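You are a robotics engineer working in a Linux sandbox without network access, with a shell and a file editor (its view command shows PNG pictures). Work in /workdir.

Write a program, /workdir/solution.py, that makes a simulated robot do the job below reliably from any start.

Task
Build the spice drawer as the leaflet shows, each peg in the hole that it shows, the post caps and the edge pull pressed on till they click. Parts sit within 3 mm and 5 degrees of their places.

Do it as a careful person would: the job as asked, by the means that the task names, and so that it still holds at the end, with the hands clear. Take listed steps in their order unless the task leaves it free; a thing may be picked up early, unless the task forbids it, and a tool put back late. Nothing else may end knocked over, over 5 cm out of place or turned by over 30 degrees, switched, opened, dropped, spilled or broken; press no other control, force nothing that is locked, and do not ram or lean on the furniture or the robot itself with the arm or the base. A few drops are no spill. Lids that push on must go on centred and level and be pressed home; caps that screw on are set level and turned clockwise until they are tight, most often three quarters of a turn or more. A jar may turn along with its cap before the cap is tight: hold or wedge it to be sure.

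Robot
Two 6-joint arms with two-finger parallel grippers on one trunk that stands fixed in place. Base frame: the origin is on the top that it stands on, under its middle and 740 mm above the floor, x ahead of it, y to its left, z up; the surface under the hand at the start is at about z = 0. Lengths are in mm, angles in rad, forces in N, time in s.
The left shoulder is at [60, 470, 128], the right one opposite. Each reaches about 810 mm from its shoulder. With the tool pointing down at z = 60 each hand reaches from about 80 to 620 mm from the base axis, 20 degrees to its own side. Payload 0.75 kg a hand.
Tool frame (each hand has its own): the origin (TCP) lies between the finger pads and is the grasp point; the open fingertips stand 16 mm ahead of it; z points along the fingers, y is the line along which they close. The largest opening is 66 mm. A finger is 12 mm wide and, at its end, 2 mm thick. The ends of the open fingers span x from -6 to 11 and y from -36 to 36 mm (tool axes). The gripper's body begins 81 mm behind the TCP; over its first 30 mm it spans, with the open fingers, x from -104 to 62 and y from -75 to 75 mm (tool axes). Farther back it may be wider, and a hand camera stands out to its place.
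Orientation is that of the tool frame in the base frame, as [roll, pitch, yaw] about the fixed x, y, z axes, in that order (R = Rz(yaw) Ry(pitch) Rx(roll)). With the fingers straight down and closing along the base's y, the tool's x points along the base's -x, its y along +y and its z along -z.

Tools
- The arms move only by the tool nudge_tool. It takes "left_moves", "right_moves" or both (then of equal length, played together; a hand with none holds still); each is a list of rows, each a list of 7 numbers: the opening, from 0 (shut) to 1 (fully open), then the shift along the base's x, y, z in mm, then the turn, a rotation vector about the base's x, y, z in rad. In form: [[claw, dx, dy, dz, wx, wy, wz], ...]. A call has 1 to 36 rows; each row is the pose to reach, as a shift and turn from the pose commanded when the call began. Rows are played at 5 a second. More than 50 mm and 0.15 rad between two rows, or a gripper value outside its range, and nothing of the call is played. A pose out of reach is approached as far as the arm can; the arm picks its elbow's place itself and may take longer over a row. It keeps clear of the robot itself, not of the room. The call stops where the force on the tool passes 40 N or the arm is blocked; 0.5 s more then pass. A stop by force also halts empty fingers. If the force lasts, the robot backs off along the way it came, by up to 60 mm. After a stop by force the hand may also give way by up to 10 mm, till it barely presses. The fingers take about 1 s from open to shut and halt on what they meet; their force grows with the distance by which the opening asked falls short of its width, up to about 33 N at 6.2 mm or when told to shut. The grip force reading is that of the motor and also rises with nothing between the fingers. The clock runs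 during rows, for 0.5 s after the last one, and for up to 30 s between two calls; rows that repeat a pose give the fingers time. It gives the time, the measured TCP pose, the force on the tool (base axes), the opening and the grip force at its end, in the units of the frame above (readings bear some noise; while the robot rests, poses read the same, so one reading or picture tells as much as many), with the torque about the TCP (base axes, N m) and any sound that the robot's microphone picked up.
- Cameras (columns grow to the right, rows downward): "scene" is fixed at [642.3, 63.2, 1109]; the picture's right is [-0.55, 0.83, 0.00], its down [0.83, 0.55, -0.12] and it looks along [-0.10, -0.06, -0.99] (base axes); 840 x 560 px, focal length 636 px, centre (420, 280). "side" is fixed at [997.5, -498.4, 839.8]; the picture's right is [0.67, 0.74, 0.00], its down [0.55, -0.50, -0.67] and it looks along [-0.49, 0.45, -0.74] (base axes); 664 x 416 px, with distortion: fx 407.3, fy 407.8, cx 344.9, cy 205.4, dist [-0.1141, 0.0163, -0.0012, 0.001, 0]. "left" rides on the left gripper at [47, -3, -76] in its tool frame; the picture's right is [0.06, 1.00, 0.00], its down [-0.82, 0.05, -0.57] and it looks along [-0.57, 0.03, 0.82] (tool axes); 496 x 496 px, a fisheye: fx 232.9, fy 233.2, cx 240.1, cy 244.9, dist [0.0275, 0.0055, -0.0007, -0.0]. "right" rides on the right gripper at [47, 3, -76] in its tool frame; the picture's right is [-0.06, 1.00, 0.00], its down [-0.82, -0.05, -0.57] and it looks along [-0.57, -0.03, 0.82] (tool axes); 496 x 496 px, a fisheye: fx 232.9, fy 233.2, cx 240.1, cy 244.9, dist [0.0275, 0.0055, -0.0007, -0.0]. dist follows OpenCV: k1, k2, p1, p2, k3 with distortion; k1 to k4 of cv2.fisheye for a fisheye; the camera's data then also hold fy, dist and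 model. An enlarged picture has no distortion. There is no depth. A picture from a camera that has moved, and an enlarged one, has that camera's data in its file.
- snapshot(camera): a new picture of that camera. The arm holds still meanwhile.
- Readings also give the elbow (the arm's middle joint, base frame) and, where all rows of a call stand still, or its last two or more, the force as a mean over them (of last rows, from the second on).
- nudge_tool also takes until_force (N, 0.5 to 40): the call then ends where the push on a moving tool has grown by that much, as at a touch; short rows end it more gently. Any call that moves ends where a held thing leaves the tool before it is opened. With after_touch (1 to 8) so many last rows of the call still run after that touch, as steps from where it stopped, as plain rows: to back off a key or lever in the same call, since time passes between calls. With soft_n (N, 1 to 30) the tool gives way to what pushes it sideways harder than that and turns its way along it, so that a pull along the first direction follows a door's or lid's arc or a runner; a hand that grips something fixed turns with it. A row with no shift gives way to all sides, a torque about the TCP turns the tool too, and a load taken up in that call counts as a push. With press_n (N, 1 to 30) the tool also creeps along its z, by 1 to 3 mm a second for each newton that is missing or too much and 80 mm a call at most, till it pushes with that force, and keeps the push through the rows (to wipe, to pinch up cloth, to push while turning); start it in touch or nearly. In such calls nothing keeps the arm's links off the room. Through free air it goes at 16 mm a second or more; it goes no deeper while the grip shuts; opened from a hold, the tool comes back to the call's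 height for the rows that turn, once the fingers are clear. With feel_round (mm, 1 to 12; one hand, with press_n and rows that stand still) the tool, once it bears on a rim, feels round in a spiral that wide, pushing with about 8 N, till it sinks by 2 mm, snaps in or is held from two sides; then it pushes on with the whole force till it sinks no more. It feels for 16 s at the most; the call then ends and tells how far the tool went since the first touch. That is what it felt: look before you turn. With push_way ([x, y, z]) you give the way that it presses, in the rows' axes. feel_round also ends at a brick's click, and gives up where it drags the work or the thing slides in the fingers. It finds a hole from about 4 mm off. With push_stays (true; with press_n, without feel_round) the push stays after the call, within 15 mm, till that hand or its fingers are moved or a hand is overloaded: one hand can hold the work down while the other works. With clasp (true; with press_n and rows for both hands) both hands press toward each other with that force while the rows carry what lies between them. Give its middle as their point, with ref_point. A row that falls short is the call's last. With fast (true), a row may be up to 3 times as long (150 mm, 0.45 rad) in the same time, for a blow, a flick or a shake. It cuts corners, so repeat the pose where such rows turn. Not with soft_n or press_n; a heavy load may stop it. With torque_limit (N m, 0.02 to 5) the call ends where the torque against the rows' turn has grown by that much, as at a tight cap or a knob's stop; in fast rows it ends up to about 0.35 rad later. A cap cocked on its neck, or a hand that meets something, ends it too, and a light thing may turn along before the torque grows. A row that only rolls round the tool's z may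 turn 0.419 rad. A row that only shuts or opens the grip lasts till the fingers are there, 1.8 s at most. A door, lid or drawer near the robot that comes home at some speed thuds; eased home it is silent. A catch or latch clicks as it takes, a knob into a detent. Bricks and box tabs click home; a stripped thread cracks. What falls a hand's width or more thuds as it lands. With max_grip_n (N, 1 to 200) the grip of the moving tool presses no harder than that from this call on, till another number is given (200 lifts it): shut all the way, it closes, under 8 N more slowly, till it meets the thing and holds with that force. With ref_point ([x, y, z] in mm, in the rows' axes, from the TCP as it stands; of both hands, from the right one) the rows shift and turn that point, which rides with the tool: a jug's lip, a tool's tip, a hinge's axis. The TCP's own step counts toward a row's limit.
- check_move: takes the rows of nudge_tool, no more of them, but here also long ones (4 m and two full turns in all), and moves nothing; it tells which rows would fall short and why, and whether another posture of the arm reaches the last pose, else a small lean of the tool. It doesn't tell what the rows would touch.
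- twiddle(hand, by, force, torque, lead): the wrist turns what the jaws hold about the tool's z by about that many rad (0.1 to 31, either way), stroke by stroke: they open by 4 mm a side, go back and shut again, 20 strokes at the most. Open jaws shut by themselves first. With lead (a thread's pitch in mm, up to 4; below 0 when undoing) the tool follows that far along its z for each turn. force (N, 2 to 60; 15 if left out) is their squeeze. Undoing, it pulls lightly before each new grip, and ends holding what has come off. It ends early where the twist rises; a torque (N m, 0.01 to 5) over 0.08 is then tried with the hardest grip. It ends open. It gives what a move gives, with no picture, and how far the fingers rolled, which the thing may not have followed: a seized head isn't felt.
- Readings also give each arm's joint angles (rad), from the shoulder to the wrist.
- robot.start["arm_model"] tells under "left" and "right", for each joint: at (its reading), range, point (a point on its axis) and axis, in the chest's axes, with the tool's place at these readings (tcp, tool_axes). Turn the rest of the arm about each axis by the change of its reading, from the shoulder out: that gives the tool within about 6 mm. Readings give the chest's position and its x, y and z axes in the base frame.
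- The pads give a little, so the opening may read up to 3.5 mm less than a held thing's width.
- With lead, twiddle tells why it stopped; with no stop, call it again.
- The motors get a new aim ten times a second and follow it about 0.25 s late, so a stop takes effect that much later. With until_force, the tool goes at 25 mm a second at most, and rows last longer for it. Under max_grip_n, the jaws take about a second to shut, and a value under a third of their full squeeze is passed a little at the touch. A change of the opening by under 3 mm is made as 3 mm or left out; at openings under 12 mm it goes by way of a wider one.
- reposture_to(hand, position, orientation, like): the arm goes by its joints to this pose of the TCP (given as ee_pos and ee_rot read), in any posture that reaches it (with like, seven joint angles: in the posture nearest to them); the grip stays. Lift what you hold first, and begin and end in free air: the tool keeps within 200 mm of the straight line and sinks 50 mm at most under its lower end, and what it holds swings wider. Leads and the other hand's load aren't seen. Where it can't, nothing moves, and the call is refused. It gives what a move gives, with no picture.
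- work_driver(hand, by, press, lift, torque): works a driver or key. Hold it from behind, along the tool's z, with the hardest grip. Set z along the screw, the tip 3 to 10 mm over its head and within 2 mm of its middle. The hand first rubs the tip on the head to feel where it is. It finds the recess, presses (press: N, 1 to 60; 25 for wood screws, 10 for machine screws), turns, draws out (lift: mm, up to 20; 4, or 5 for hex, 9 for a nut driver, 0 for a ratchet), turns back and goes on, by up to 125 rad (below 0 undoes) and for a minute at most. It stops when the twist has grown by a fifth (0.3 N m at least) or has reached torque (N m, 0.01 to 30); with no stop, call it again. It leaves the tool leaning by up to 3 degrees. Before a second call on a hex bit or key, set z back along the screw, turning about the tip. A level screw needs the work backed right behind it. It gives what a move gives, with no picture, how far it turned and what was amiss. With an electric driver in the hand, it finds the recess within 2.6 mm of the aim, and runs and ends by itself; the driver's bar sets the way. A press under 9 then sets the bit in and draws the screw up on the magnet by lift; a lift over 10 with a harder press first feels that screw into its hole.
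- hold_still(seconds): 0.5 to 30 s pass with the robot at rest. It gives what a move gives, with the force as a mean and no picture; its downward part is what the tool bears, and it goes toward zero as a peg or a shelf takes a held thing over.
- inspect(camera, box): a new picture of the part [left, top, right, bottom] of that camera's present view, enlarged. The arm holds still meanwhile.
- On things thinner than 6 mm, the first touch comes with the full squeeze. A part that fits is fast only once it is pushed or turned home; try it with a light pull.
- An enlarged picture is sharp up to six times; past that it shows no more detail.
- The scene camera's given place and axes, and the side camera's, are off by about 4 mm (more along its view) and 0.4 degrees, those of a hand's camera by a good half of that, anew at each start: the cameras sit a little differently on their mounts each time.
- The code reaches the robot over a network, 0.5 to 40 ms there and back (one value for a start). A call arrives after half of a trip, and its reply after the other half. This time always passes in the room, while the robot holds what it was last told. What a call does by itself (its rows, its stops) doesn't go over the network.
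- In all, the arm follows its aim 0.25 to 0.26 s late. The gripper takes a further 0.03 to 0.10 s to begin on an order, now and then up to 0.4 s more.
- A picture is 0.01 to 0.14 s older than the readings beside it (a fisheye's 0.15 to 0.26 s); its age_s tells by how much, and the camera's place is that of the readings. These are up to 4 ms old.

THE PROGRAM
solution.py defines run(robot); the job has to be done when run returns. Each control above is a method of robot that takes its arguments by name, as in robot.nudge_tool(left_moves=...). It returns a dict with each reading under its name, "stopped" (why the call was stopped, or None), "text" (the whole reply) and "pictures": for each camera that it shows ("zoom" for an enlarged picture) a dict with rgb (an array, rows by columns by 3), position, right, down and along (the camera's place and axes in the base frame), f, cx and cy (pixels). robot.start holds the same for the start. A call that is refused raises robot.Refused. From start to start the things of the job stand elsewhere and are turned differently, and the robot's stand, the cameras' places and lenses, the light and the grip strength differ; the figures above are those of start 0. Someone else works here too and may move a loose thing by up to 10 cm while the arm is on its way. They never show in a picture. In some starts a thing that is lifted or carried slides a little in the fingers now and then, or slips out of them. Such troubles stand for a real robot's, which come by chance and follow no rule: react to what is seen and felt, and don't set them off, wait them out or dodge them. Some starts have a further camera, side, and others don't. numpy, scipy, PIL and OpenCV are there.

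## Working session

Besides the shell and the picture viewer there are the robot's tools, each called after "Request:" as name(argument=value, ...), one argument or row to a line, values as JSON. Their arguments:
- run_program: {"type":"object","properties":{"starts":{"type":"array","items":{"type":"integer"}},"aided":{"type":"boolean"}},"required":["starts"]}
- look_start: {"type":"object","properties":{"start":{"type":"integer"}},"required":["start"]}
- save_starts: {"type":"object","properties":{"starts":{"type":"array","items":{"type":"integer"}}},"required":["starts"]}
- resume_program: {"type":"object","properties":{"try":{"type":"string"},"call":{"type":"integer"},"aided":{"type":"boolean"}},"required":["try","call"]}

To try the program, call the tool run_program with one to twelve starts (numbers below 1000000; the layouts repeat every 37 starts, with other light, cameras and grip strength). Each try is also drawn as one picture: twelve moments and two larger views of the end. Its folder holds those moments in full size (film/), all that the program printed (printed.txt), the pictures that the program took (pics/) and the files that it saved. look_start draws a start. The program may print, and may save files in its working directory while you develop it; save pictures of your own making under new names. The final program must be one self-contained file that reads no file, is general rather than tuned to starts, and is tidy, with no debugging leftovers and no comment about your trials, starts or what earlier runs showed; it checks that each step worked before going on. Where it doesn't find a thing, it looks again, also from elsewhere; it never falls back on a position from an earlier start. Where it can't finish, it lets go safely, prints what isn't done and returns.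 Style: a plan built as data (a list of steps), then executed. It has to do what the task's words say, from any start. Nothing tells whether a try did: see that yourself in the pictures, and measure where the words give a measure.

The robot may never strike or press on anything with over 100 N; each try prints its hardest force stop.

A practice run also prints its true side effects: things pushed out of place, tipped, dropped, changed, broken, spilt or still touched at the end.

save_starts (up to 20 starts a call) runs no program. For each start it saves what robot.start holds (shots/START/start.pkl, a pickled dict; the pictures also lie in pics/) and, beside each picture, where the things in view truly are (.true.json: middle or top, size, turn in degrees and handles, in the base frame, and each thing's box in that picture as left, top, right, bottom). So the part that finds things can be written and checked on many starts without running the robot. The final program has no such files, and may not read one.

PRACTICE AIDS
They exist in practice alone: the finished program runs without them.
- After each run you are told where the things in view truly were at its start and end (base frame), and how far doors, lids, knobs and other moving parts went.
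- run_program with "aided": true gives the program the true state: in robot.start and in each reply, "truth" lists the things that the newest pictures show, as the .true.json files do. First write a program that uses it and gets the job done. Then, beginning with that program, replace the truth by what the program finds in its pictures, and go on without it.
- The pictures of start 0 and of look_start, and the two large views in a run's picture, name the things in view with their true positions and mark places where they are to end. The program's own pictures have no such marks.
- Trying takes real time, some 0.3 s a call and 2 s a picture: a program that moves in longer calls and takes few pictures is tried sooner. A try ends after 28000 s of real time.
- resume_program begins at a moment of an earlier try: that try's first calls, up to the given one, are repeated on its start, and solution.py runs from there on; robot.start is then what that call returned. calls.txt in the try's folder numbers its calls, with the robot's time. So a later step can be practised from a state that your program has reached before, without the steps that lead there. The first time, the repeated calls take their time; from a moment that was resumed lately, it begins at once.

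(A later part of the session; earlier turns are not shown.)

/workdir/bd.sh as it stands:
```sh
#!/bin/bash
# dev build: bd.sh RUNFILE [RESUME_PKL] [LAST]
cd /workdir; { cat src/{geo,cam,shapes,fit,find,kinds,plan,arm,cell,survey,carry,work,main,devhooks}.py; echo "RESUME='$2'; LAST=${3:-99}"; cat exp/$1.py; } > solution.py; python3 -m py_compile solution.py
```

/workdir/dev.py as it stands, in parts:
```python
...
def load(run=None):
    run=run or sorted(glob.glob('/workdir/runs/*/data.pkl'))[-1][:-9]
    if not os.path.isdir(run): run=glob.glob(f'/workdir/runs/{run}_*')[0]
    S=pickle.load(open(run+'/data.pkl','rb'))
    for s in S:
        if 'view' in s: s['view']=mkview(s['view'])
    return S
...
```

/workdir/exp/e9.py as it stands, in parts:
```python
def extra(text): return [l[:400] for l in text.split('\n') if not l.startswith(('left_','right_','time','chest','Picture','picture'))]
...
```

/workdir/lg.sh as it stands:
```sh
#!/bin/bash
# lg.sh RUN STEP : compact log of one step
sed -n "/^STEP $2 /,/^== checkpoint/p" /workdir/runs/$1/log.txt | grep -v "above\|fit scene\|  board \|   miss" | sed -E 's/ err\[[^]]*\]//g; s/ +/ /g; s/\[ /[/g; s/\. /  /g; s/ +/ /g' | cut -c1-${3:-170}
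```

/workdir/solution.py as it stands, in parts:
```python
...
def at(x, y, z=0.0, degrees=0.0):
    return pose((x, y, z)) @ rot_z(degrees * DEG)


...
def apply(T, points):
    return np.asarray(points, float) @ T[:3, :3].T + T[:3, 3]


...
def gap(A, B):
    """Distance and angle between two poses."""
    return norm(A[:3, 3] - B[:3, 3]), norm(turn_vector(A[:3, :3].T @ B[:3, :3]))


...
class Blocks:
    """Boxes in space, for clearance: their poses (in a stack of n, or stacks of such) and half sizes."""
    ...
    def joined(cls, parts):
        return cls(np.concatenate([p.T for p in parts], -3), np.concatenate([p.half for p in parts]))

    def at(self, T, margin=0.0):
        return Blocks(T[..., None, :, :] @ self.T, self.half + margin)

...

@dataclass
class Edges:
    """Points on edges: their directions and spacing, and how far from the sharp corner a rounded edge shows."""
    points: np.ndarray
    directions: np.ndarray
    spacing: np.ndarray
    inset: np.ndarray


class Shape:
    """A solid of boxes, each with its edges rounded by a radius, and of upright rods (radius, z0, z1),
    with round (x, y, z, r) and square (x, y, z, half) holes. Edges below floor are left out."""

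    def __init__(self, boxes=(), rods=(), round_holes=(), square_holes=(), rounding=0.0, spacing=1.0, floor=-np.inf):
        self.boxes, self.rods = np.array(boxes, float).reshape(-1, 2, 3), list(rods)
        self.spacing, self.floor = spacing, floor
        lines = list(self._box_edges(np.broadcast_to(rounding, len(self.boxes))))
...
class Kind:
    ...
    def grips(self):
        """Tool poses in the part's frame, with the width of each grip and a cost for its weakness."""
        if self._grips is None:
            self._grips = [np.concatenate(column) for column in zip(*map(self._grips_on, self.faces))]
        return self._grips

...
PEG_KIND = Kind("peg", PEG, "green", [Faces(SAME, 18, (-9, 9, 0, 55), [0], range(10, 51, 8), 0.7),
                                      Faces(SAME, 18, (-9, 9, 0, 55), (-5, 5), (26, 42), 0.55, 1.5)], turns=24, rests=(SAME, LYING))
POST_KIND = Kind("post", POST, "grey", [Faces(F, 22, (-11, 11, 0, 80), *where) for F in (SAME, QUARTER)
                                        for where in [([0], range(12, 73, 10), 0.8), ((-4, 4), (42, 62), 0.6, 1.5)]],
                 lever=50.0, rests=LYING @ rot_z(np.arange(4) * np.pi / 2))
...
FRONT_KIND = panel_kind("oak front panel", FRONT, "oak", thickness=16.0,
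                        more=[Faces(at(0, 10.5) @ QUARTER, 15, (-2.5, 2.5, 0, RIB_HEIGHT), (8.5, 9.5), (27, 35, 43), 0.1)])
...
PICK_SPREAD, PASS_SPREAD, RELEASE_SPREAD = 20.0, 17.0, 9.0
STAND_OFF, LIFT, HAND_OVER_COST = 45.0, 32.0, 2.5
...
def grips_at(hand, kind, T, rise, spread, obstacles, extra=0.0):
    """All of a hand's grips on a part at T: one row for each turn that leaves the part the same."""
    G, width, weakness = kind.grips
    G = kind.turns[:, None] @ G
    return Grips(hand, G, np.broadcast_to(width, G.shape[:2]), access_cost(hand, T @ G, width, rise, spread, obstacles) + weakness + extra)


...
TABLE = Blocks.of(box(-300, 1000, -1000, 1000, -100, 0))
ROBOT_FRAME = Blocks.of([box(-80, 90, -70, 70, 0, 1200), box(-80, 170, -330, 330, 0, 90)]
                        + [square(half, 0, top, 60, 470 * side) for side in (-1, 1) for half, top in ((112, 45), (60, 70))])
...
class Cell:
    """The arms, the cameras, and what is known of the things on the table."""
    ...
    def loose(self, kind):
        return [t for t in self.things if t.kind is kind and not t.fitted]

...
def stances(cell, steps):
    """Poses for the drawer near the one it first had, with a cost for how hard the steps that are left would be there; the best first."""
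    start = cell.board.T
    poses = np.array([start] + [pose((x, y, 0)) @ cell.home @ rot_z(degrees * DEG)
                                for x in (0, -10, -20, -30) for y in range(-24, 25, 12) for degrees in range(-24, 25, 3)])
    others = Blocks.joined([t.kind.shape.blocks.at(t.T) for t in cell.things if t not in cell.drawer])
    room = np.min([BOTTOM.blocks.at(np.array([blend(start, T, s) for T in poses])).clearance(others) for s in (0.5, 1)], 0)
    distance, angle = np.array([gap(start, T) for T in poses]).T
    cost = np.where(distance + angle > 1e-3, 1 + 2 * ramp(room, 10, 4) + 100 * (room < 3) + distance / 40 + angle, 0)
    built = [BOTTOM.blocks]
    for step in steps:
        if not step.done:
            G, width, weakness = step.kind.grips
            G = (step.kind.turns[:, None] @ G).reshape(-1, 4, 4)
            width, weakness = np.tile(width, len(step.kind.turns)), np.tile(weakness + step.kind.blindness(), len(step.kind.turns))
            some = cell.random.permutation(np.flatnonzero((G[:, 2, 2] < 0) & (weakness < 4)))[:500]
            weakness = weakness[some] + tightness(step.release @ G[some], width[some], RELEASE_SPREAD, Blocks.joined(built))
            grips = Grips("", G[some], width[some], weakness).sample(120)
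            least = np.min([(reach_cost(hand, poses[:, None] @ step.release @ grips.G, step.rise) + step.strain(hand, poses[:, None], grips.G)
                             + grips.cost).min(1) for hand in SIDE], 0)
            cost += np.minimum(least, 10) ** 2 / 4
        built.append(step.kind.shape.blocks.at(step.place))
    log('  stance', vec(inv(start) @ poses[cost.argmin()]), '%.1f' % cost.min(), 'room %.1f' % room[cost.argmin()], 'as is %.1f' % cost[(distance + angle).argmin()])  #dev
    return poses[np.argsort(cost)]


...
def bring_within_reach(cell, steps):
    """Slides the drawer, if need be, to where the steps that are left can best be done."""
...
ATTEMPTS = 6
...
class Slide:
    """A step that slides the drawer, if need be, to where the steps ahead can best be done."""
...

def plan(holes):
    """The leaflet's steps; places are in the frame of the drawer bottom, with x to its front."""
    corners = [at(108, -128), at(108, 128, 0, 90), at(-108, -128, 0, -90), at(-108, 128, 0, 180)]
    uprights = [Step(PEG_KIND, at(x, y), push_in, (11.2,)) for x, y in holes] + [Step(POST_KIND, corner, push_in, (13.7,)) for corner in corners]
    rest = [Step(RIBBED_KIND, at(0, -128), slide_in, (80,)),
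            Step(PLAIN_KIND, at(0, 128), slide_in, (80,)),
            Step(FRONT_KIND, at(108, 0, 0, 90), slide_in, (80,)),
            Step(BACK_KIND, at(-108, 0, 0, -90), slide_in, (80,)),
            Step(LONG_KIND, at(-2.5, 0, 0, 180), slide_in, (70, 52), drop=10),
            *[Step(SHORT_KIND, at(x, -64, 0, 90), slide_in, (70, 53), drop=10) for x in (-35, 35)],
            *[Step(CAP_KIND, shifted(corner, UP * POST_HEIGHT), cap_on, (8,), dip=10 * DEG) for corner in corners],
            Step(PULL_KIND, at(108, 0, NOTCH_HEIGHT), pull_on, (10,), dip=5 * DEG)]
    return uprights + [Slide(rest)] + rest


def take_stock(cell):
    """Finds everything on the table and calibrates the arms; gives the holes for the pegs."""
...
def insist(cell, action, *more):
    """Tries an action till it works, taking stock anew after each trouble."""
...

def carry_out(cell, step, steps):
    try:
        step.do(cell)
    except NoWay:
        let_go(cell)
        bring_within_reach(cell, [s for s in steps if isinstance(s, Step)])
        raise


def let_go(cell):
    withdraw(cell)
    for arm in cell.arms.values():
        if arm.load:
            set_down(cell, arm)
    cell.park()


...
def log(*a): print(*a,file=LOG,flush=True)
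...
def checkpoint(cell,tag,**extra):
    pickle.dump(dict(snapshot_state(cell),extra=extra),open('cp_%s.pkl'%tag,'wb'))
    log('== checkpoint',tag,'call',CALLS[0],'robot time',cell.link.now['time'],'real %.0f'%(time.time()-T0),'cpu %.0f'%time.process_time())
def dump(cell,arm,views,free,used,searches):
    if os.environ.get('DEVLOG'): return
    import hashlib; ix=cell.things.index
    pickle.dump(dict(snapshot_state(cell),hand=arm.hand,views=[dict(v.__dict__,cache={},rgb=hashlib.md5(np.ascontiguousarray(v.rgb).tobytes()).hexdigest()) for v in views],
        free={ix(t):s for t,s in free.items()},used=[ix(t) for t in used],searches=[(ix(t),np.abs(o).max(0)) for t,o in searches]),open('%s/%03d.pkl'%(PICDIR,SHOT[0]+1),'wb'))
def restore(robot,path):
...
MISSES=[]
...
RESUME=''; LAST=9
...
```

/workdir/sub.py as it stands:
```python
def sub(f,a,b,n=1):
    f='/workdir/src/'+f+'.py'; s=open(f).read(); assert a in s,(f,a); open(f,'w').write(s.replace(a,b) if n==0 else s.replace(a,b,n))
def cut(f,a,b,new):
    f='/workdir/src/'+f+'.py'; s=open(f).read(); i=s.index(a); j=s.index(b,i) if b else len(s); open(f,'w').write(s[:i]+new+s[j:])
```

```bash
cd /workdir && cat > /tmp/e2.py <<'EOF'
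from sub import *
cut('main','@dataclass\nclass Slide:','def plan(holes):','''@dataclass
class Chore:
    """A step that fits no part."""
    aim: str
    action: object
    done: bool = False

    def __str__(self):
        return self.aim

    def do(self, cell):
        self.action(cell)
        self.done = True


''')
sub('main','    return uprights + [Slide(rest)] + rest\n','''    return [*uprights, Chore("the drawer within reach", lambda cell: bring_within_reach(cell, rest)), *rest, Chore("a last look", look_round)]
''')
cut('main','def carry_out(cell, step, steps):','def let_go','''def advance(cell, steps):
    """Does the first step that isn't done; that may be an earlier one whose part has come loose."""
    step = next(step for step in steps if not step.done)
    if any(arm.load and arm.load.kind is not getattr(step, "kind", None) for arm in cell.arms.values()):
        let_go(cell)
    try:
        step.do(cell)
    except NoWay:
        let_go(cell)
        bring_within_reach(cell, [s for s in steps if isinstance(s, Step)])
        raise


''')
sub('main','''        for step in steps:
            insist(cell, carry_out, step, steps)
''','''        for _ in range(len(steps) + ATTEMPTS):
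            if not all(step.done for step in steps):
                insist(cell, advance, steps)
''')
EOF
./py /tmp/e2.py; cat > exp/run.py <<'EOF'

def run(robot):
    try:
        if RESUME: cell,extra=restore(robot,RESUME); holes,first=extra['holes'],extra['next']
        else:
            cell=Cell(robot); holes=take_stock(cell); first=0; checkpoint(cell,'00',holes=holes,next=0)
            log('holes',holes); log('things',*[(t.kind.name,apply(t.T,t.kind.shape.middle)) for t in cell.things if t.kind in (PEG_KIND,FRONT_KIND)])
        steps=plan(holes)
        for step in steps[:first]:
            if isinstance(step,Step): step.part=min([t for t in cell.things if t.kind is step.kind and t.fitted],key=lambda t:gap(t.local,step.place)[0])
            else: step.done=True
        def first_undone(): return next((i for i,s in enumerate(steps) if not s.done),99)
        for _ in range(30):
            i=first_undone()
            if i>=LAST: break
            log('STEP',i,steps[i])
            insist(cell,advance,steps)
            checkpoint(cell,'%02d'%first_undone(),holes=holes,next=first_undone())
        print('reached',first_undone())
    except Exception: log(traceback.format_exc()); print(traceback.format_exc()[-300:])
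    pickle.dump(MISSES,open('misses.pkl','wb'))
EOF
./bd.sh run "" 99; ./py - <<'EOF'
import os; os.environ['DEVLOG']='/tmp/l.txt'; os.environ['DEVPIC']='/tmp/seen'
from solution import *
import time
for k in (PEG_KIND,POST_KIND):
    t=time.time(); print(k.name,len(k.grips[0]),time.time()-t)
    obst=Blocks.joined([TABLE,ROBOT_FRAME])
    for yaw in (0,45,90,135):
        T=at(400,250,0,yaw)@k.rests[-1]
        g=grips_at('left',k,T,LIFT,PICK_SPREAD,obst); print(yaw,np.isfinite(g.cost).sum(),g.cost.min())
EOF
```

```text
peg 938 0.012332916259765625
0 104 2.262945308956917
45 44 2.262945308956917
90 96 2.262945308956917
135 104 2.262945308956917
post 2080 0.04410672187805176
0 51 1.9120046361803986
45 23 1.9120046361803986
90 46 1.9120046361803986
135 52 1.9120046361803986
```

Request:
run_program(
  starts=[49,50,51,52],
  aided=true,
)

```text
start 49: the program ran to its end; ended at 937 s after 639 calls; force stops 0; side effects: none; picture: runs/036_start49/film.png
truly, at the start (base frame, mm): drawer bottom middle [499.0, -2.0, 11.0], turned 90.0 degrees; corner post middle [410.0, 194.0, 52.0], turned 90.0 degrees; corner post middle [410.0, 248.0, 52.0], turned 90.0 degrees; corner post middle [410.0, 302.0, 52.0], turned 90.0 degrees; corner post middle [410.0, 356.0, 52.0], turned 90.0 degrees; jar peg middle [220.0, 316.0, 34.0], turned 98.0 degrees; jar peg middle [480.0, 248.0, 41.0], turned 90.0 degrees; jar peg middle [480.0, 302.0, 41.0], turned 90.0 degrees; jar peg middle [335.0, 393.0, 34.0], turned -130.0 degrees; short divider middle [625.0, -410.0, 36.0], turned 90.0 degrees; short divider middle [625.0, -260.0, 36.0], turned 90.0 degrees; long divider middle [572.0, -335.0, 36.0], turned 90.0 degrees; plain side panel middle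 [525.0, -335.0, 44.0], turned 90.0 degrees; ribbed side panel middle [478.0, -335.0, 44.0], turned 90.0 degrees; back panel middle [428.0, -335.0, 44.0], turned 90.0 degrees; oak front panel middle [372.0, -335.0, 44.0], turned 90.0 degrees
truly, at the end (base frame, mm): drawer bottom middle [471.0, -26.0, 11.0], turned 69.0 degrees; corner post middle [416.0, 132.0, 55.0], turned -111.0 degrees; corner post middle [323.0, -107.0, 55.0], turned -21.0 degrees; corner post middle [618.0, 54.0, 55.0], turned 161.0 degrees; corner post middle [525.0, -185.0, 55.0], turned 69.0 degrees; jar peg middle [543.0, -22.0, 44.0], turned -176.0 degrees; jar peg middle [432.0, 57.0, 44.0], turned -126.0 degrees; jar peg middle [461.0, 10.0, 44.0], turned 159.0 degrees; jar peg middle [527.0, 58.0, 44.0], turned -74.0 degrees; short divider middle [625.0, -410.0, 36.0], turned 90.0 degrees; short divider middle [625.0, -260.0, 36.0], turned 90.0 degrees; long divider middle [572.0, -335.0, 36.0], turned 90.0 degrees; plain side panel middle [400.0, 342.0, 22.0], turned -46.0 degrees; ribbed side panel middle [425.0, -144.0, 57.0], turned 159.0 degrees; back panel middle [427.0, -335.0, 44.0], turned 90.0 degrees; oak front panel middle [372.0, -335.0, 44.0], turned 90.0 degrees
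Trying again, as things aren't where they were.
Trying again, as the plain side panel didn't go home.
Trying again, as the left arm met something.
Trying again, as there is no way to get a plain side panel to its place.
Trying again, as there is no way to get a plain side panel to its place.
Trying again, as there is no way to get a plain side panel to its place.
cell, self)
    ~~~~~~~~^^^^^^^^^^^^
  File "solution.py", line 2228, in fit_part
    arm = fetch(cell, step)
  File "solution.py", line 1903, in fetch
    raise NoWay(f"there is no way to get a {step.kind.name} to its place")
<run_path>.NoWay: there is no way to get a plain side panel to its place

start 50: the program ran to its end; ended at 1097 s after 741 calls; force stops 0; side effects: dr divider is still touched; picture: runs/036_start50/film.png
truly, at the start (base frame, mm): drawer bottom middle [481.0, -38.0, 11.0], turned 88.0 degrees; corner post middle [410.0, 194.0, 52.0], turned 90.0 degrees; corner post middle [410.0, 248.0, 52.0], turned 90.0 degrees; corner post middle [410.0, 302.0, 52.0], turned 90.0 degrees; corner post middle [410.0, 356.0, 52.0], turned 90.0 degrees; jar peg middle [509.0, 443.0, 34.0], turned 10.0 degrees; jar peg middle [480.0, 248.0, 41.0], turned 90.0 degrees; jar peg middle [480.0, 302.0, 41.0], turned 90.0 degrees; jar peg middle [224.0, 252.0, 34.0], turned -85.0 degrees; short divider middle [625.0, -410.0, 36.0], turned 90.0 degrees; short divider middle [625.0, -260.0, 36.0], turned 90.0 degrees; long divider middle [572.0, -335.0, 36.0], turned 90.0 degrees; plain side panel middle [525.0, -335.0, 44.0], turned 90.0 degrees; ribbed side panel middle [477.0, -335.0, 44.0], turned 90.0 degrees; back panel middle [427.0, -335.0, 44.0], turned 90.0 degrees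; oak front panel middle [287.0, -327.0, 41.0], turned 166.0 degrees
truly, at the end (base frame, mm): drawer bottom middle [454.0, -51.0, 11.0], turned 79.0 degrees; corner post middle [373.0, 95.0, 55.0], turned -101.0 degrees; corner post middle [323.0, -156.0, 55.0], turned -11.0 degrees; corner post middle [585.0, 54.0, 55.0], turned 169.0 degrees; corner post middle [536.0, -198.0, 55.0], turned 79.0 degrees; jar peg middle [525.0, -34.0, 44.0], turned -135.0 degrees; jar peg middle [401.0, 24.0, 44.0], turned -116.0 degrees; jar peg middle [438.0, -17.0, 44.0], turned 96.0 degrees; jar peg middle [495.0, 41.0, 44.0], turned -7.0 degrees; short divider middle [625.0, -410.0, 36.0], turned 90.0 degrees; short divider middle [625.0, -260.0, 36.0], turned 90.0 degrees; long divider middle [313.0, -496.0, 314.0], turned 2.0 degrees; plain side panel middle [479.0, 74.0, 57.0], turned 169.0 degrees; ribbed side panel middle [430.0, -174.0, 57.0], turned 169.0 degrees; back panel middle [351.0, -30.0, 57.0], turned 79.0 degrees; oak front panel middle [558.0, -72.0, 57.0], turned 79.0 degrees
Trying again, as the back panel didn't go home.
Trying again, as no clear way for the right arm.
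Trying again, as no clear way for the right arm.
Trying again, as no clear way for the right arm.
Trying again, as no clear way for the right arm.
Trying again, as no clear way for the right arm.
00 * np.isinf(awkwardness(read + arm.error[:6])))])
    ~~~~~~~~~~~^^^^^^^^^^^^^^^^^^^^^^^^^^^^^^^^^^^^^^^^^^^^^^^^^^^^^^^^^^^^^^^^^^^^^^^^^^^^^^^^
  File "solution.py", line 1433, in travel
    raise Trouble(f"no clear way for the {arm.hand} arm")
<run_path>.Trouble: no clear way for the right arm

start 51: the program ran to its end; ended at 2232 s after 1553 calls; force stops 1, the hardest at 44 N; side effects: dr right is still touched; picture: runs/036_start51/film.png
truly, at the start (base frame, mm): drawer bottom middle [493.0, -1.0, 11.0], turned 92.0 degrees; corner post middle [405.0, 200.0, 52.0], turned 90.0 degrees; corner post middle [406.0, 254.0, 52.0], turned 90.0 degrees; corner post middle [406.0, 308.0, 52.0], turned 90.0 degrees; corner post middle [406.0, 362.0, 52.0], turned 90.0 degrees; jar peg middle [651.0, 133.0, 34.0], turned 123.0 degrees; jar peg middle [476.0, 254.0, 41.0], turned 90.0 degrees; jar peg middle [476.0, 308.0, 41.0], turned 90.0 degrees; jar peg middle [225.0, 273.0, 34.0], turned 160.0 degrees; short divider middle [625.0, -410.0, 36.0], turned 90.0 degrees; short divider middle [625.0, -260.0, 36.0], turned 90.0 degrees; long divider middle [572.0, -335.0, 36.0], turned 90.0 degrees; plain side panel middle [525.0, -335.0, 44.0], turned 90.0 degrees; ribbed side panel middle [477.0, -335.0, 44.0], turned 90.0 degrees; back panel middle [427.0, -335.0, 44.0], turned 90.0 degrees; oak front panel middle [286.0, -335.0, 41.0], turned 14.0 degrees
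truly, at the end (base frame, mm): drawer bottom middle [474.0, -26.0, 11.0], turned 71.0 degrees; corner post middle [414.0, 130.0, 55.0], turned -109.0 degrees; corner post middle [535.0, -183.0, 55.0], turned 161.0 degrees; corner post middle [330.0, -112.0, 55.0], turned -19.0 degrees; corner post middle [618.0, 59.0, 55.0], turned 161.0 degrees; jar peg middle [463.0, 9.0, 44.0], turned 1.0 degrees; jar peg middle [546.0, -19.0, 44.0], turned 38.0 degrees; jar peg middle [433.0, 56.0, 44.0], turned 101.0 degrees; jar peg middle [527.0, 59.0, 44.0], turned -121.0 degrees; short divider middle [625.0, -410.0, 36.0], turned 90.0 degrees; short divider middle [625.0, -260.0, 36.0], turned 90.0 degrees; long divider middle [572.0, -335.0, 36.0], turned 90.0 degrees; plain side panel middle [500.0, 100.0, 122.0], turned -19.0 degrees; ribbed side panel middle [433.0, -146.0, 57.0], turned 161.0 degrees; back panel middle [427.0, -335.0, 44.0], turned 90.0 degrees; oak front panel middle [286.0, -335.0, 41.0], turned 14.0 degrees
Trying again, as the left arm met something.
Trying again, as the peg didn't find its hole.
Trying again, as the peg didn't find its hole.
Trying again, as the peg didn't find its hole.
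Trying again, as the peg didn't stay in its place.
Trying again, as the right arm met something.
Trying again, as the post didn't go home.
Trying again, as the post didn't find its hole.
Trying again, as the plain side panel didn't go home.
Trying again, as the plain side panel didn't go home.
Trying again, as the plain side panel didn't go home.
Trying again, as the plain side panel met with too much force.
Trying again, as the plain side panel didn't go home.
rst, (0, 0, 1.5, -1.5, 3)))
    ~~~~~~~^^^^^^^^^^^^^^^^^^^^^^^^^^^^^^^^^^^^^^^^^^^^^^^^^^^^^^^^^^^^^^^^^^^^^^^^^^^^^^^^^^^^^
  File "solution.py", line 2044, in rub
    raise Trouble(f"the {self.part.kind.name} didn't find its way in")
<run_path>.Trouble: the plain side panel didn't find its way in

start 52: the program ran to its end; ended at 1967 s after 1285 calls; force stops 1, the hardest at 45 N; side effects: dr cap3 is still touched; picture: runs/036_start52/film.png
truly, at the start (base frame, mm): drawer bottom middle [450.0, -88.0, 11.0], turned 91.0 degrees; corner post middle [360.0, 144.0, 52.0], turned 90.0 degrees; corner post middle [360.0, 198.0, 52.0], turned 90.0 degrees; corner post middle [360.0, 252.0, 52.0], turned 90.0 degrees; corner post middle [360.0, 306.0, 52.0], turned 90.0 degrees; jar peg middle [622.0, 55.0, 34.0], turned -40.0 degrees; jar peg middle [430.0, 198.0, 41.0], turned 90.0 degrees; jar peg middle [430.0, 252.0, 41.0], turned 90.0 degrees; jar peg middle [226.0, 198.0, 34.0], turned -98.0 degrees; short divider middle [575.0, -460.0, 36.0], turned 90.0 degrees; short divider middle [575.0, -310.0, 36.0], turned 90.0 degrees; long divider middle [522.0, -385.0, 36.0], turned 90.0 degrees; plain side panel middle [475.0, -385.0, 44.0], turned 90.0 degrees; ribbed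 side panel middle [427.0, -385.0, 44.0], turned 90.0 degrees; back panel middle [377.0, -385.0, 44.0], turned 90.0 degrees; oak front panel middle [322.0, -385.0, 44.0], turned 90.0 degrees
truly, at the end (base frame, mm): drawer bottom middle [437.0, -85.0, 11.0], turned 87.0 degrees; corner post middle [538.0, -219.0, 55.0], turned 87.0 degrees; corner post middle [336.0, 50.0, 55.0], turned -93.0 degrees; corner post middle [321.0, -206.0, 55.0], turned -3.0 degrees; corner post middle [553.0, 37.0, 55.0], turned 176.0 degrees; jar peg middle [504.0, -58.0, 44.0], turned -59.0 degrees; jar peg middle [374.0, -17.0, 44.0], turned -78.0 degrees; jar peg middle [416.0, -54.0, 44.0], turned 105.0 degrees; jar peg middle [464.0, 12.0, 44.0], turned 19.0 degrees; short divider middle [397.0, -147.0, 49.0], turned 87.0 degrees; short divider middle [467.0, -151.0, 49.0], turned 87.0 degrees; long divider middle [433.0, -87.0, 49.0], turned 176.0 degrees; plain side panel middle [443.0, 43.0, 57.0], turned 176.0 degrees; ribbed side panel middle [429.0, -210.0, 57.0], turned 177.0 degrees; back panel middle [331.0, -79.0, 57.0], turned 87.0 degrees; oak front panel middle [543.0, -92.0, 57.0], turned 87.0 degrees
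Trying again, as things aren't where they were.
Trying again, as things aren't where they were.
Trying again, as the ribbed side panel met with too much force.
Trying again, as the ribbed side panel didn't find its way in.
Trying again, as the fingers didn't close on the ribbed side panel.
Trying again, as the cap didn't go home.
Trying again, as the cap didn't go home.
Trying again, as the cap didn't go home.
Trying again, as the cap didn't go home.
Trying again, as the cap didn't go home.
 in cap_on
    hook_over(job, np.array([0, 0, -job.step.ledges[0]]))
    ~~~~~~~~~^^^^^^^^^^^^^^^^^^^^^^^^^^^^^^^^^^^^^^^^^^^^
  File "solution.py", line 2155, in hook_over
    raise Trouble(f"the {job.part.kind.name} didn't slip over its seat")
<run_path>.Trouble: the cap didn't slip over its seat
```

```bash
cd /workdir; for s in 49 50 52; do echo == $s; awk '/^STEP 8/{exit} /^STEP|  lower|  home|  touching|  seat|TROUBLE/' runs/036_start$s/log.txt | sed -E 's/ tilt \[[^]]*\]//; s/ call [0-9]+//; s/ +/ /g; s/\[ /[/g' | awk '/^STEP/{printf "\n%s %s %s:", $1,$2,$4; next} /lower/{ if ($2+0<14.5 ) printf " L%s%s %s %s", $2,$3,$4,$5; next} /home/{printf " home%s %s %s",$2,$3,$4; next} /touching/{printf "\n      T%s %s",$2,$3; next} {printf "\n     %s",$0}' | sed -E 's/ F//g' | cut -c1-260; done
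```

```text
== 49

STEP 0 peg: L13.2[-0.1 0.2 12.3] L10.2[0.2 0.8 9.5] L7.2[0.4 0.4 7. L4.2[0.1 0.6 3.4] home[0.7 0.5 -0.7]
      seat peg 0.69/243 [-0.1 0.6 -1.4 -1.9 0.1 -0. ]
STEP 1 peg: L13.2[-0.3 0.7 12.4] L10.2[-0.5 0.3 10.2] L7.2[0.1 -0.4 7.8] L4.2[-0.2 -0.3 2.7] home[0.2 0.4 -0.3]
      seat peg 0.72/215 [-0.6 -0.3 -1.4 1.1 -0.9 -0. ]
STEP 2 peg: L13.2[-0.2 1.3 11.7] L10.2[-0.1 0.7 8.4] L7.2[0.3 0.4 5.5] L4.2[-0.1 0.3 3.5] home[0.1 0.6 0.2]
      seat peg 0.74/226 [-1. -0.1 -0.7 -0.2 -0.5 -0. ]
STEP 3 peg: L13.2[0.4 1. 12.6] L10.2[-0.2 -0.4 11.9] L7.2[-0.5 -0.9 9.6] L4.2[-0.6 -1. 7.3]
      T[3.7 1.8 L13.2[-0.4 0.2 15.8] L10.2[-1.4 -0.4 15.7]
      T[-5.2 -2.8
      T[-2.7 -5.
      T[-1.4 -3. L13.2[-0.4 -0.2 12.4] L10.2[-0.8 0.7 10.9] L7.2[-1.4 0.8 9.2] L4.2[-1.8 0.4 6. home[-3. 0. 5.9] home[1.4 -4.2 5.2]
     TROUBLE things aren't where they were L13.2[1.2 -0.9 12.3] L10.2[0.6 -0.7 11.7] L7.2[-0.3 0.2 6.5] L4.2[-0.8 0.3 3.9] home[-0.2 0.1 -0.6]
      seat peg 0.76/205 [-0.8 -0.6 -0.7 0.2 -0.3 0. ]
STEP 4 post: L12.7[-0.6 0.1 10.9] L9.7[-0. 0.5 9.2] L6.7[0. 0.7 5.7] home[-0.1 -0.1 1.9]
      seat post 0.85/407 [-0.4 -0.1 0.7 0. 0.3 0.1]
STEP 5 post: L12.7[-0.8 -1.1 12.1] L9.7[-0.5 -0.8 7.6] L6.7[-0.6 -0.7 6.6] home[-0.2 -0.3 0.
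      seat post 0.81/396 [-0.6 -0.8 -0.4 0.6 0.2 0.5]
STEP 6 post: L12.7[0.4 0.5 10.9] L9.7[0.2 0.3 8.7] L6.7[0.1 0.6 6.3] home[0.1 0.5 0.2]
      seat post 0.92/278 [0.1 1. 0.1 -0.4 -0.3 0.6]
STEP 7 post: L12.7[0.1 0.4 12.7] L9.7[-0.5 -0.1 8.8] L6.7[-1. -0. 6.7] home[-0.4 -0.2 -0.6]
      seat post 0.88/291 [-0.2 0.3 -0.9 -0.4 -0.3 -0.9]
== 50

STEP 0 peg: L13.2[-0.3 -0.4 11.4] L10.2[-0.4 0.1 10.6] L7.2[0.2 0.3 7.9] L4.2[0.2 0.4 4.6] home[0.5 0.5 -0.4]
      seat peg 0.66/239 [0.1 0.5 -0.7 -0.9 -0.2 -0. ]
STEP 1 peg: L13.2[-0.4 -0.2 12.1] L10.2[-0.4 -0.3 11.6] L7.2[-0.7 -0.4 8.1] L4.2[0.1 -0.5 5. home[-0.6 -0.5 0.
      seat peg 0.81/194 [-0.4 -0.6 -0.5 0.2 0.1 -0. ]
STEP 2 peg: L13.2[-0.2 0.7 12.6] L10.2[-0.5 0.3 10.5] L7.2[-0.5 0.3 7.9] L4.2[-0.4 -0. 5.1] home[-0.3 0.4 0.1]
      seat peg 0.73/229 [-1. 0.3 -1.2 -0.5 -0.2 -0. ]
STEP 3 peg: L13.2[-1. -0.9 12.4] L10.2[0.6 0.9 7.8] L7.2[0.3 0.3 4.1] L4.2[0.2 0.1 3. home[0.3 0.2 0.3]
      seat peg 0.78/199 [-0.1 0.7 -0.9 -0.7 0.1 0. ]
STEP 4 post: L12.7[1.2 0.2 15.1] L9.7[0.8 1. 11.1] L6.7[0.3 1.2 9.2] home[0.3 1.3 1.3]
      seat post 0.95/247 [0.1 0.4 0. -0.6 -0. 0.1]
STEP 5 post: L12.7[-0.9 0.7 15.2] L9.7[-0.6 -0.4 15.2]
      T[-0.2 -0.9 L12.7[-0.2 -0.9 13.7] L9.7[-0.2 -1.3 13.8]
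      T[-0.1 -0.9 L12.7[0.1 0.1 10.4] L9.7[-0.1 -0.3 9.3] L6.7[0.3 -0.2 7. home[0.2 0.2 0.8]
      seat post 0.87/395 [0.3 -0.8 -0.1 0.3 -0.1 0.1]
STEP 6 post: L12.7[-0.2 0.5 12.8] L9.7[-0.1 0.6 9.5] L6.7[0.3 0.6 6.9] home[0.5 0.7 -0.1]
      seat post 0.96/270 [0.2 0.7 0.1 -0.2 -0.2 0.4]
STEP 7 post: L12.7[-0.3 0.2 13.2] L9.7[-1. 0.7 12.4] L6.7[-1.2 0.1 9.5] home[-1.1 -0.3 -0.8]
      seat post 0.94/289 [-1.4 0. -1.4 0. -0.3 0.2]
== 52

STEP 0 peg: L13.2[0.4 0.3 13. L10.2[-0.4 0.7 11.2] L7.2[-0.5 1.4 11.2]
      T[-0.3 0.6 L13.2[-0.2 0.2 11.3] L10.2[-0.4 1.6 11.5] L7.2[-0.8 2.8 11.3]
      T[-0.6 1.4 L13.2[-0.3 -0.3 14.7] L10.2[-0.2 -0.5 11.5] L7.2[0.4 0.3 8.3] L4.2[0.4 0.3 6.6] home[0.6 -0.1 -0.2]
      seat peg 0.72/232 [0.3 0.2 -0.6 0. -0. -0. ]
STEP 1 peg: L13.2[1.1 -1.8 12.4] L10.2[0.4 -1.5 11.1] L7.2[-0. -1.2 10.8]
      T[0.2 -1.1
      T[-3.8 -7. L13.2[-0.6 0.1 9.6] L10.2[0.1 -0.2 9.3] L7.2[0.3 0.1 7.7] L4.2[0.8 -1.1 7.8]
     TROUBLE things aren't where they were L13.2[1.6 -0.2 12.8] L10.2[-0.1 -0.8 10.1] L7.2[-0.1 -0.6 8.6] L4.2[-0.2 -0.6 6.7] home[-0.2 -1.1 0.1]
      seat peg 0.87/197 [-0. -0.3 -0.7 0.9 -0.5 -0. ]
STEP 2 peg: L13.2[-0.3 -0.3 12.9] L10.2[-0.4 -0.1 10.8] L7.2[0.2 -0. 6.7] L4.2[0.3 -0.1 4.4] home[0.1 -0.1 -0.2]
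      seat peg 0.76/230 [-0.1 -0.3 -0.3 -0.2 -0.2 -0. ]
STEP 3 peg: L13.2[-0.2 -1.5 12.4] L10.2[-0.1 -3. 12.2] L7.2[1. -3.4 12.1]
      T[2.2 -4.2
      T[4.5 -2.3 L13.2[0.9 -0.8 13.5] L10.2[-0.3 -0.3 9.6] L7.2[0.1 -0.3 8.2] L4.2[0.3 -0.4 8.
     TROUBLE things aren't where they were L13.2[0.1 0.3 11.2] L10.2[0.3 0.4 10.7] L7.2[0.5 0.6 7.5] L4.2[0.5 0.1 3.8] home[-0.1 0.4 0.4]
      seat peg 0.80/189 [0.5 -0.1 -0.3 0.1 0.1 0. ]
STEP 4 post: L12.7[-1.1 -1. 14. L9.7[0.4 1.5 11.6] L6.7[0.1 1.2 8. home[0.3 2.2 -0.1]
      seat post 0.89/188 [-0.1 0.6 0.3 -0.4 -0. 0.1]
STEP 5 post: L12.7[-0.6 -0.2 15.9]
      T[0.4 -0.8
      T[0.2 -3.1
      T[-1.4 -2.4 L12.7[-0.5 0. 11.7] L9.7[-1.1 -0.6 9.8] L6.7[-1. -0.9 10.
      T[-0.9 1.9 L12.7[-0.7 -1.2 12.6] L9.7[-0.1 -1.4 10.2] L6.7[-0.1 -1.2 8.2] home[0.3 -1. -0.3]
      seat post 0.94/308 [-0. -0.2 0. 0.5 -0. 0.5]
STEP 6 post: L12.7[0.7 0.8 13.2] L9.7[0.1 0.6 10.5] L6.7[0. 0.7 6.9] home[0.5 0.5 -0.1]
      seat post 0.94/262 [0.2 0.6 -0.1 -0.4 -0.3 -0.2]
STEP 7 post: L12.7[-1. 0.7 13.4] L9.7[-1. 0.7 13.3]
      T[-0.2 0.4 L12.7[-1.5 -0.9 14.7] L9.7[-1.7 -0.1 14.5]
      T[-2.9 -0.5 L12.7[-0.3 -0.9 13.1] L9.7[-0.2 -0.5 9.1] L6.7[-0.5 -0.4 6. home[-0.7 -0.4 0.2]
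      seat post 0.96/270 [-0.8 -0. -0.2 -0.2 -0.5 -0. ]
```

```bash
cd /workdir && ./lg.sh 036_start49 3 190 | sed -n 1,75p
```

```text
STEP 3 the peg at (66, 30) on the drawer bottom
 follow drawer bottom 0.77 [-0 0 0 -0 -0 -0.] from home [-0.1 0.1 0 -0 -0 0 ]
 route 0.9 [225.7 314.1 11.2] [('l', array([3.2, 1.8, 38.8]), 'h-150 p0.65 r0')]
 #67 hand left peg 0.73/240 [-1.2 -0.1 0 0.1 -0.5 0 ] cam [0.3 -0.4 -0.5 0.2 -0.3 0.1]
 #68 hand left peg 0.76/255 [0 -0 0 0 -0.3 -0 ] cam [-0 -0.1 0.1 -0 -0 -0 ]
 closed l 16.5 off [-0.3 1.4 -1.7 -0.2 -0.1 -0 ] F 33.3
 #69 hand left peg 0.77/261 [-0.7 -0.2 1.1 -0.4 -0.4 0 ]
 #70 hand left peg 0.73/281 [1.2 -0.2 1.6 -0.4 6.4 0 ]
 #71 hand left drawer 0.83/312 peg 0.88/166 [-0.1 -0 0.7 -0.3 0.2 0 ] cam [1.1 -0.4 0 -0 -0.1 -0.1]
 look [-1.2 -0.2 57.2] tilt [0.3 -0.3 -0.3] F [0.2 -0.2 1.8] call 185
 #72 hand left drawer 0.81/275 peg 0.88/196 [-0.3 -0 0.8 -0.2 0 -0 ] cam [0.6 0.2 0.3 -0.2 -0.2 -0 ]
 look [0.8 0.6 23 ] tilt [-0.4 0.3 -0.4] F [0.9 -0.3 0.7] call 188
 lower 19.2 [-0.7 0.2 21.1] tilt [-0.2 0.2 -0.3] F [-1.7 3 -0.8] call 189
 lower 17.2 [-0.7 0.4 17.8] tilt [-0.1 0.2 -0.3] F [0.5 -1.5 0.9] call 190
 lower 15.2 [-0.3 1.4 15.4] tilt [0.1 0.2 -0.3] F [0.1 -0.6 0.7] call 191
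 lower 13.2 [0.4 1 12.6] tilt [0.2 0 -0.3] F [-4.1 2.5 0.8] call 192
 lower 10.2 [-0.2 -0.4 11.9] tilt [-0.1 0.1 -0.5] F [-2.8 -0.1 2.3] call 193
 lower 7.2 [-0.5 -0.9 9.6] tilt [-0.3 0.3 -0.3] F [1.9 -2.3 1.1] call 194
 lower 4.2 [-0.6 -1 7.3] tilt [-0.3 0.3 -0.2] F [0.8 -1.5 2.1] call 195
 #73 hand left drawer 0.80/230 peg 0.87/181 [-0.4 -0.1 0.8 -0.1 0.1 0 ] cam [-0 -0.5 -0.2 0.2 -0.1 -0.1]
 look [-0.2 -0.5 6.7] tilt [-0.2 0.1 -0.2] F [0.8 -1.5 2.1] call 197
 touching [3.7 1.8 10.7] tilt [-0.2 0.1 -0.2] F [0.8 -1.5 2.1] call 197
 lower 19.2 [-1.1 -0.7 19.6] tilt [0.1 0.3 0.1] F [-0.9 1.1 0.1] call 199
 lower 17.2 [-0.4 0.3 15.9] tilt [0 0.2 -0 ] F [2.2 -2.3 2.4] call 200
 lower 15.2 [-0.4 0.2 15.8] tilt [-0.1 0.2 -0.1] F [-1.1 0.7 2.8] call 201
 lower 13.2 [-0.4 0.2 15.8] tilt [-0.1 0.2 -0.1] F [-1.3 1.4 3.7] call 202
 lower 10.2 [-1.4 -0.4 15.7] tilt [-0.3 0.5 0 ] F [0.9 0.5 6.5] call 203
 #74 hand left drawer 0.62/265 peg 0.86/213 [-0.2 -0.1 0.8 0.1 0.8 0 ] cam [0.7 -0.8 3.2 0.3 -0.2 -0.3]
 look [-3 -1.5 13.5] tilt [0.4 -0.3 -0.1] F [0.9 0.5 6.5] call 205
 touching [-5.2 -2.8 11.2] tilt [0.4 -0.3 -0.1] F [0.9 0.5 6.5] call 205
 lower 19.2 [-1.8 1.8 20.9] tilt [0.2 0.4 -0.1] F [-0.5 0 -0.7] call 207
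 lower 17.2 [1.1 -2.9 20.8] tilt [-0.3 0.3 -0.1] F [0.5 -1 0.1] call 208
 #75 hand left drawer 0.83/274 peg 0.87/208 [-0.3 -0.1 0.8 0.1 0.5 0 ] cam [-0.8 -0.3 -0.9 -0.3 0.1 0.4]
 look [1.3 -2.6 21.3] tilt [-1 0.5 -0.1] F [0.5 -1 0.1] call 210
 touching [-2.7 -5 17.3] tilt [-1 0.5 -0.1] F [0.5 -1 0.1] call 210
 lower 19.2 [-0 -1.3 22.9] tilt [-0.1 0.5 0.5] F [4.3 -3.8 -0.6] call 212
 #76 hand left drawer 0.56/283 peg 0.29/128 peg 0.87/207 [-0.4 -0.1 0.9 0.2 0.4 0 ] cam [1 0.3 -3.5 -0.5 -0.2 0.1]
 look [2.6 -0.6 25 ] tilt [-0.5 1 0.3] F [4.3 -3.8 -0.6] call 214
 touching [-1.4 -3 21 ] tilt [-0.5 1 0.3] F [4.3 -3.8 -0.6] call 214
 lower 19.2 [-1.5 -0.8 21.5] tilt [-0.1 0.4 0.2] F [-2.9 2.5 0.5] call 216
 lower 17.2 [-0.2 1.3 15.4] tilt [0.3 0.1 0.1] F [1.3 -1 0.7] call 217
 lower 15.2 [-0.7 -0.8 14.8] tilt [-0.2 -0.1 -0 ] F [-1.7 1.8 -0.8] call 218
 lower 13.2 [-0.4 -0.2 12.4] tilt [-0.1 -0.1 0.1] F [1 -0.2 1.1] call 219
 lower 10.2 [-0.8 0.7 10.9] tilt [0.1 -0.1 -0.2] F [-0.5 -0.1 1.9] call 220
 lower 7.2 [-1.4 0.8 9.2] tilt [0 0 -0.4] F [0.8 -0.5 1.9] call 221
 lower 4.2 [-1.8 0.4 6 ] tilt [0 0 -0.4] F [-1.2 0.4 3.5] call 222
 home [-3 0 5.9] tilt [0 0.6 0.1] F [2.1 -2 9.7] call 223
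 #77 hand left drawer 0.47/231 peg 0.88/168 [-0.6 -0.1 1 0.3 0.6 0 ] cam [2.5 -0.3 -0.3 0.1 1.5 0.7]
 look [0.9 -4.5 5.5] tilt [-0.9 -0.4 1.3] F [2.1 -2 9.7] call 225
 home [1.4 -4.2 5.2] tilt [0.3 -0.1 -0.2] F [-0.3 1 12.4] call 226
 #78 hand left drawer 0.47/230 peg 0.87/175 [-0.5 -0.1 1.1 0.4 0.1 0 ] cam [-1.3 1.1 -2.1 -0.5 -1.6 -0.2]
TROUBLE things aren't where they were call 228
 follow drawer bottom 0.77 [0 0 0 -0 -0 0.] from home [-0.1 0.1 0 -0 -0 0 ]
 follow rack 0.82 [0 -0 -0 0 -0 0.] 
 follow tray 0.76 [-0 -0 0 0 0 0.] 
 follow drawer bottom 0.77 [-0 0 0 -0 -0 -0.] from home [-0.1 0.1 0 -0 -0 0 ]
 route 1.1 [286.2 493.3 287.9] [('l', array([2.5, 1.4, 37.2]), 'h-150 p0.65 r0')]
 #86 hand left drawer 0.84/321 peg 0.87/167 [-0 -0.1 1 0.3 -0.2 0 ] cam [1.2 -0.5 0.3 -0.1 -0.2 -0.1]
 look [-2.5 -1.2 59.4] tilt [-0.7 0.3 -0.3] F [-2.1 1.6 0.1] call 242
 #87 hand left drawer 0.81/279 peg 0.87/203 [-0.3 -0.1 1 0.4 -0.4 -0 ] cam [0.5 -0.5 -0 -0.2 -0.2 0 ]
 look [0.8 0.5 23.9] tilt [-0.3 0.1 -0.3] F [0.4 -0.8 1.3] call 245
 lower 19.2 [-0.7 -0.4 20.4] tilt [-0.2 0.3 -0.3] F [-2.6 2.3 0.5] call 246
 lower 17.2 [1.2 0.9 15 ] tilt [0.2 -0.1 -0.1] F [-1.2 0.9 -0.3] call 247
 lower 15.2 [0.6 -1.2 15.9] tilt [-0.1 0.1 0.3] F [-3.1 3.2 0.2] call 248
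 lower 13.2 [1.2 -0.9 12.3] tilt [-0 0 0.5] F [-1.3 2 0 ] call 249
 lower 10.2 [0.6 -0.7 11.7] tilt [0 0.2 0.4] F [-2.2 2.5 2.5] call 250
 lower 7.2 [-0.3 0.2 6.5] tilt [0.1 -0 0.3] F [-1 1.6 1 ] call 251
 lower 4.2 [-0.8 0.3 3.9] tilt [0.1 -0 0.3] F [-0.3 0.4 1.5] call 252
 home [-0.2 0.1 -0.6] tilt [0.3 -0.1 -0.2] F [0.2 -0.3 6.1] call 253
 #88 hand left drawer 0.76/163 peg 0.83/114 [-0.2 -0 1.1 0.2 -0.8 -0 ] cam [-0 0.4 -0.5 0.1 0.1 -0.1]
 look [-0.1 0.1 -0.1] tilt [0.2 0.3 -0.1] F [0.2 -0.3 6.1] call 255
 #89 hand left drawer 0.83/279 peg 0.76/205 [-0.8 -0.6 -0.7 0.2 -0.3 0 ] cam [-0.2 0 0.7 0 -0 0 ]
 seat peg 0.76/205 [-0.8 -0.6 -0.7 0.2 -0.3 0 ]
== checkpoint 04 call 261 robot time 359.5 real 361 cpu 56
```

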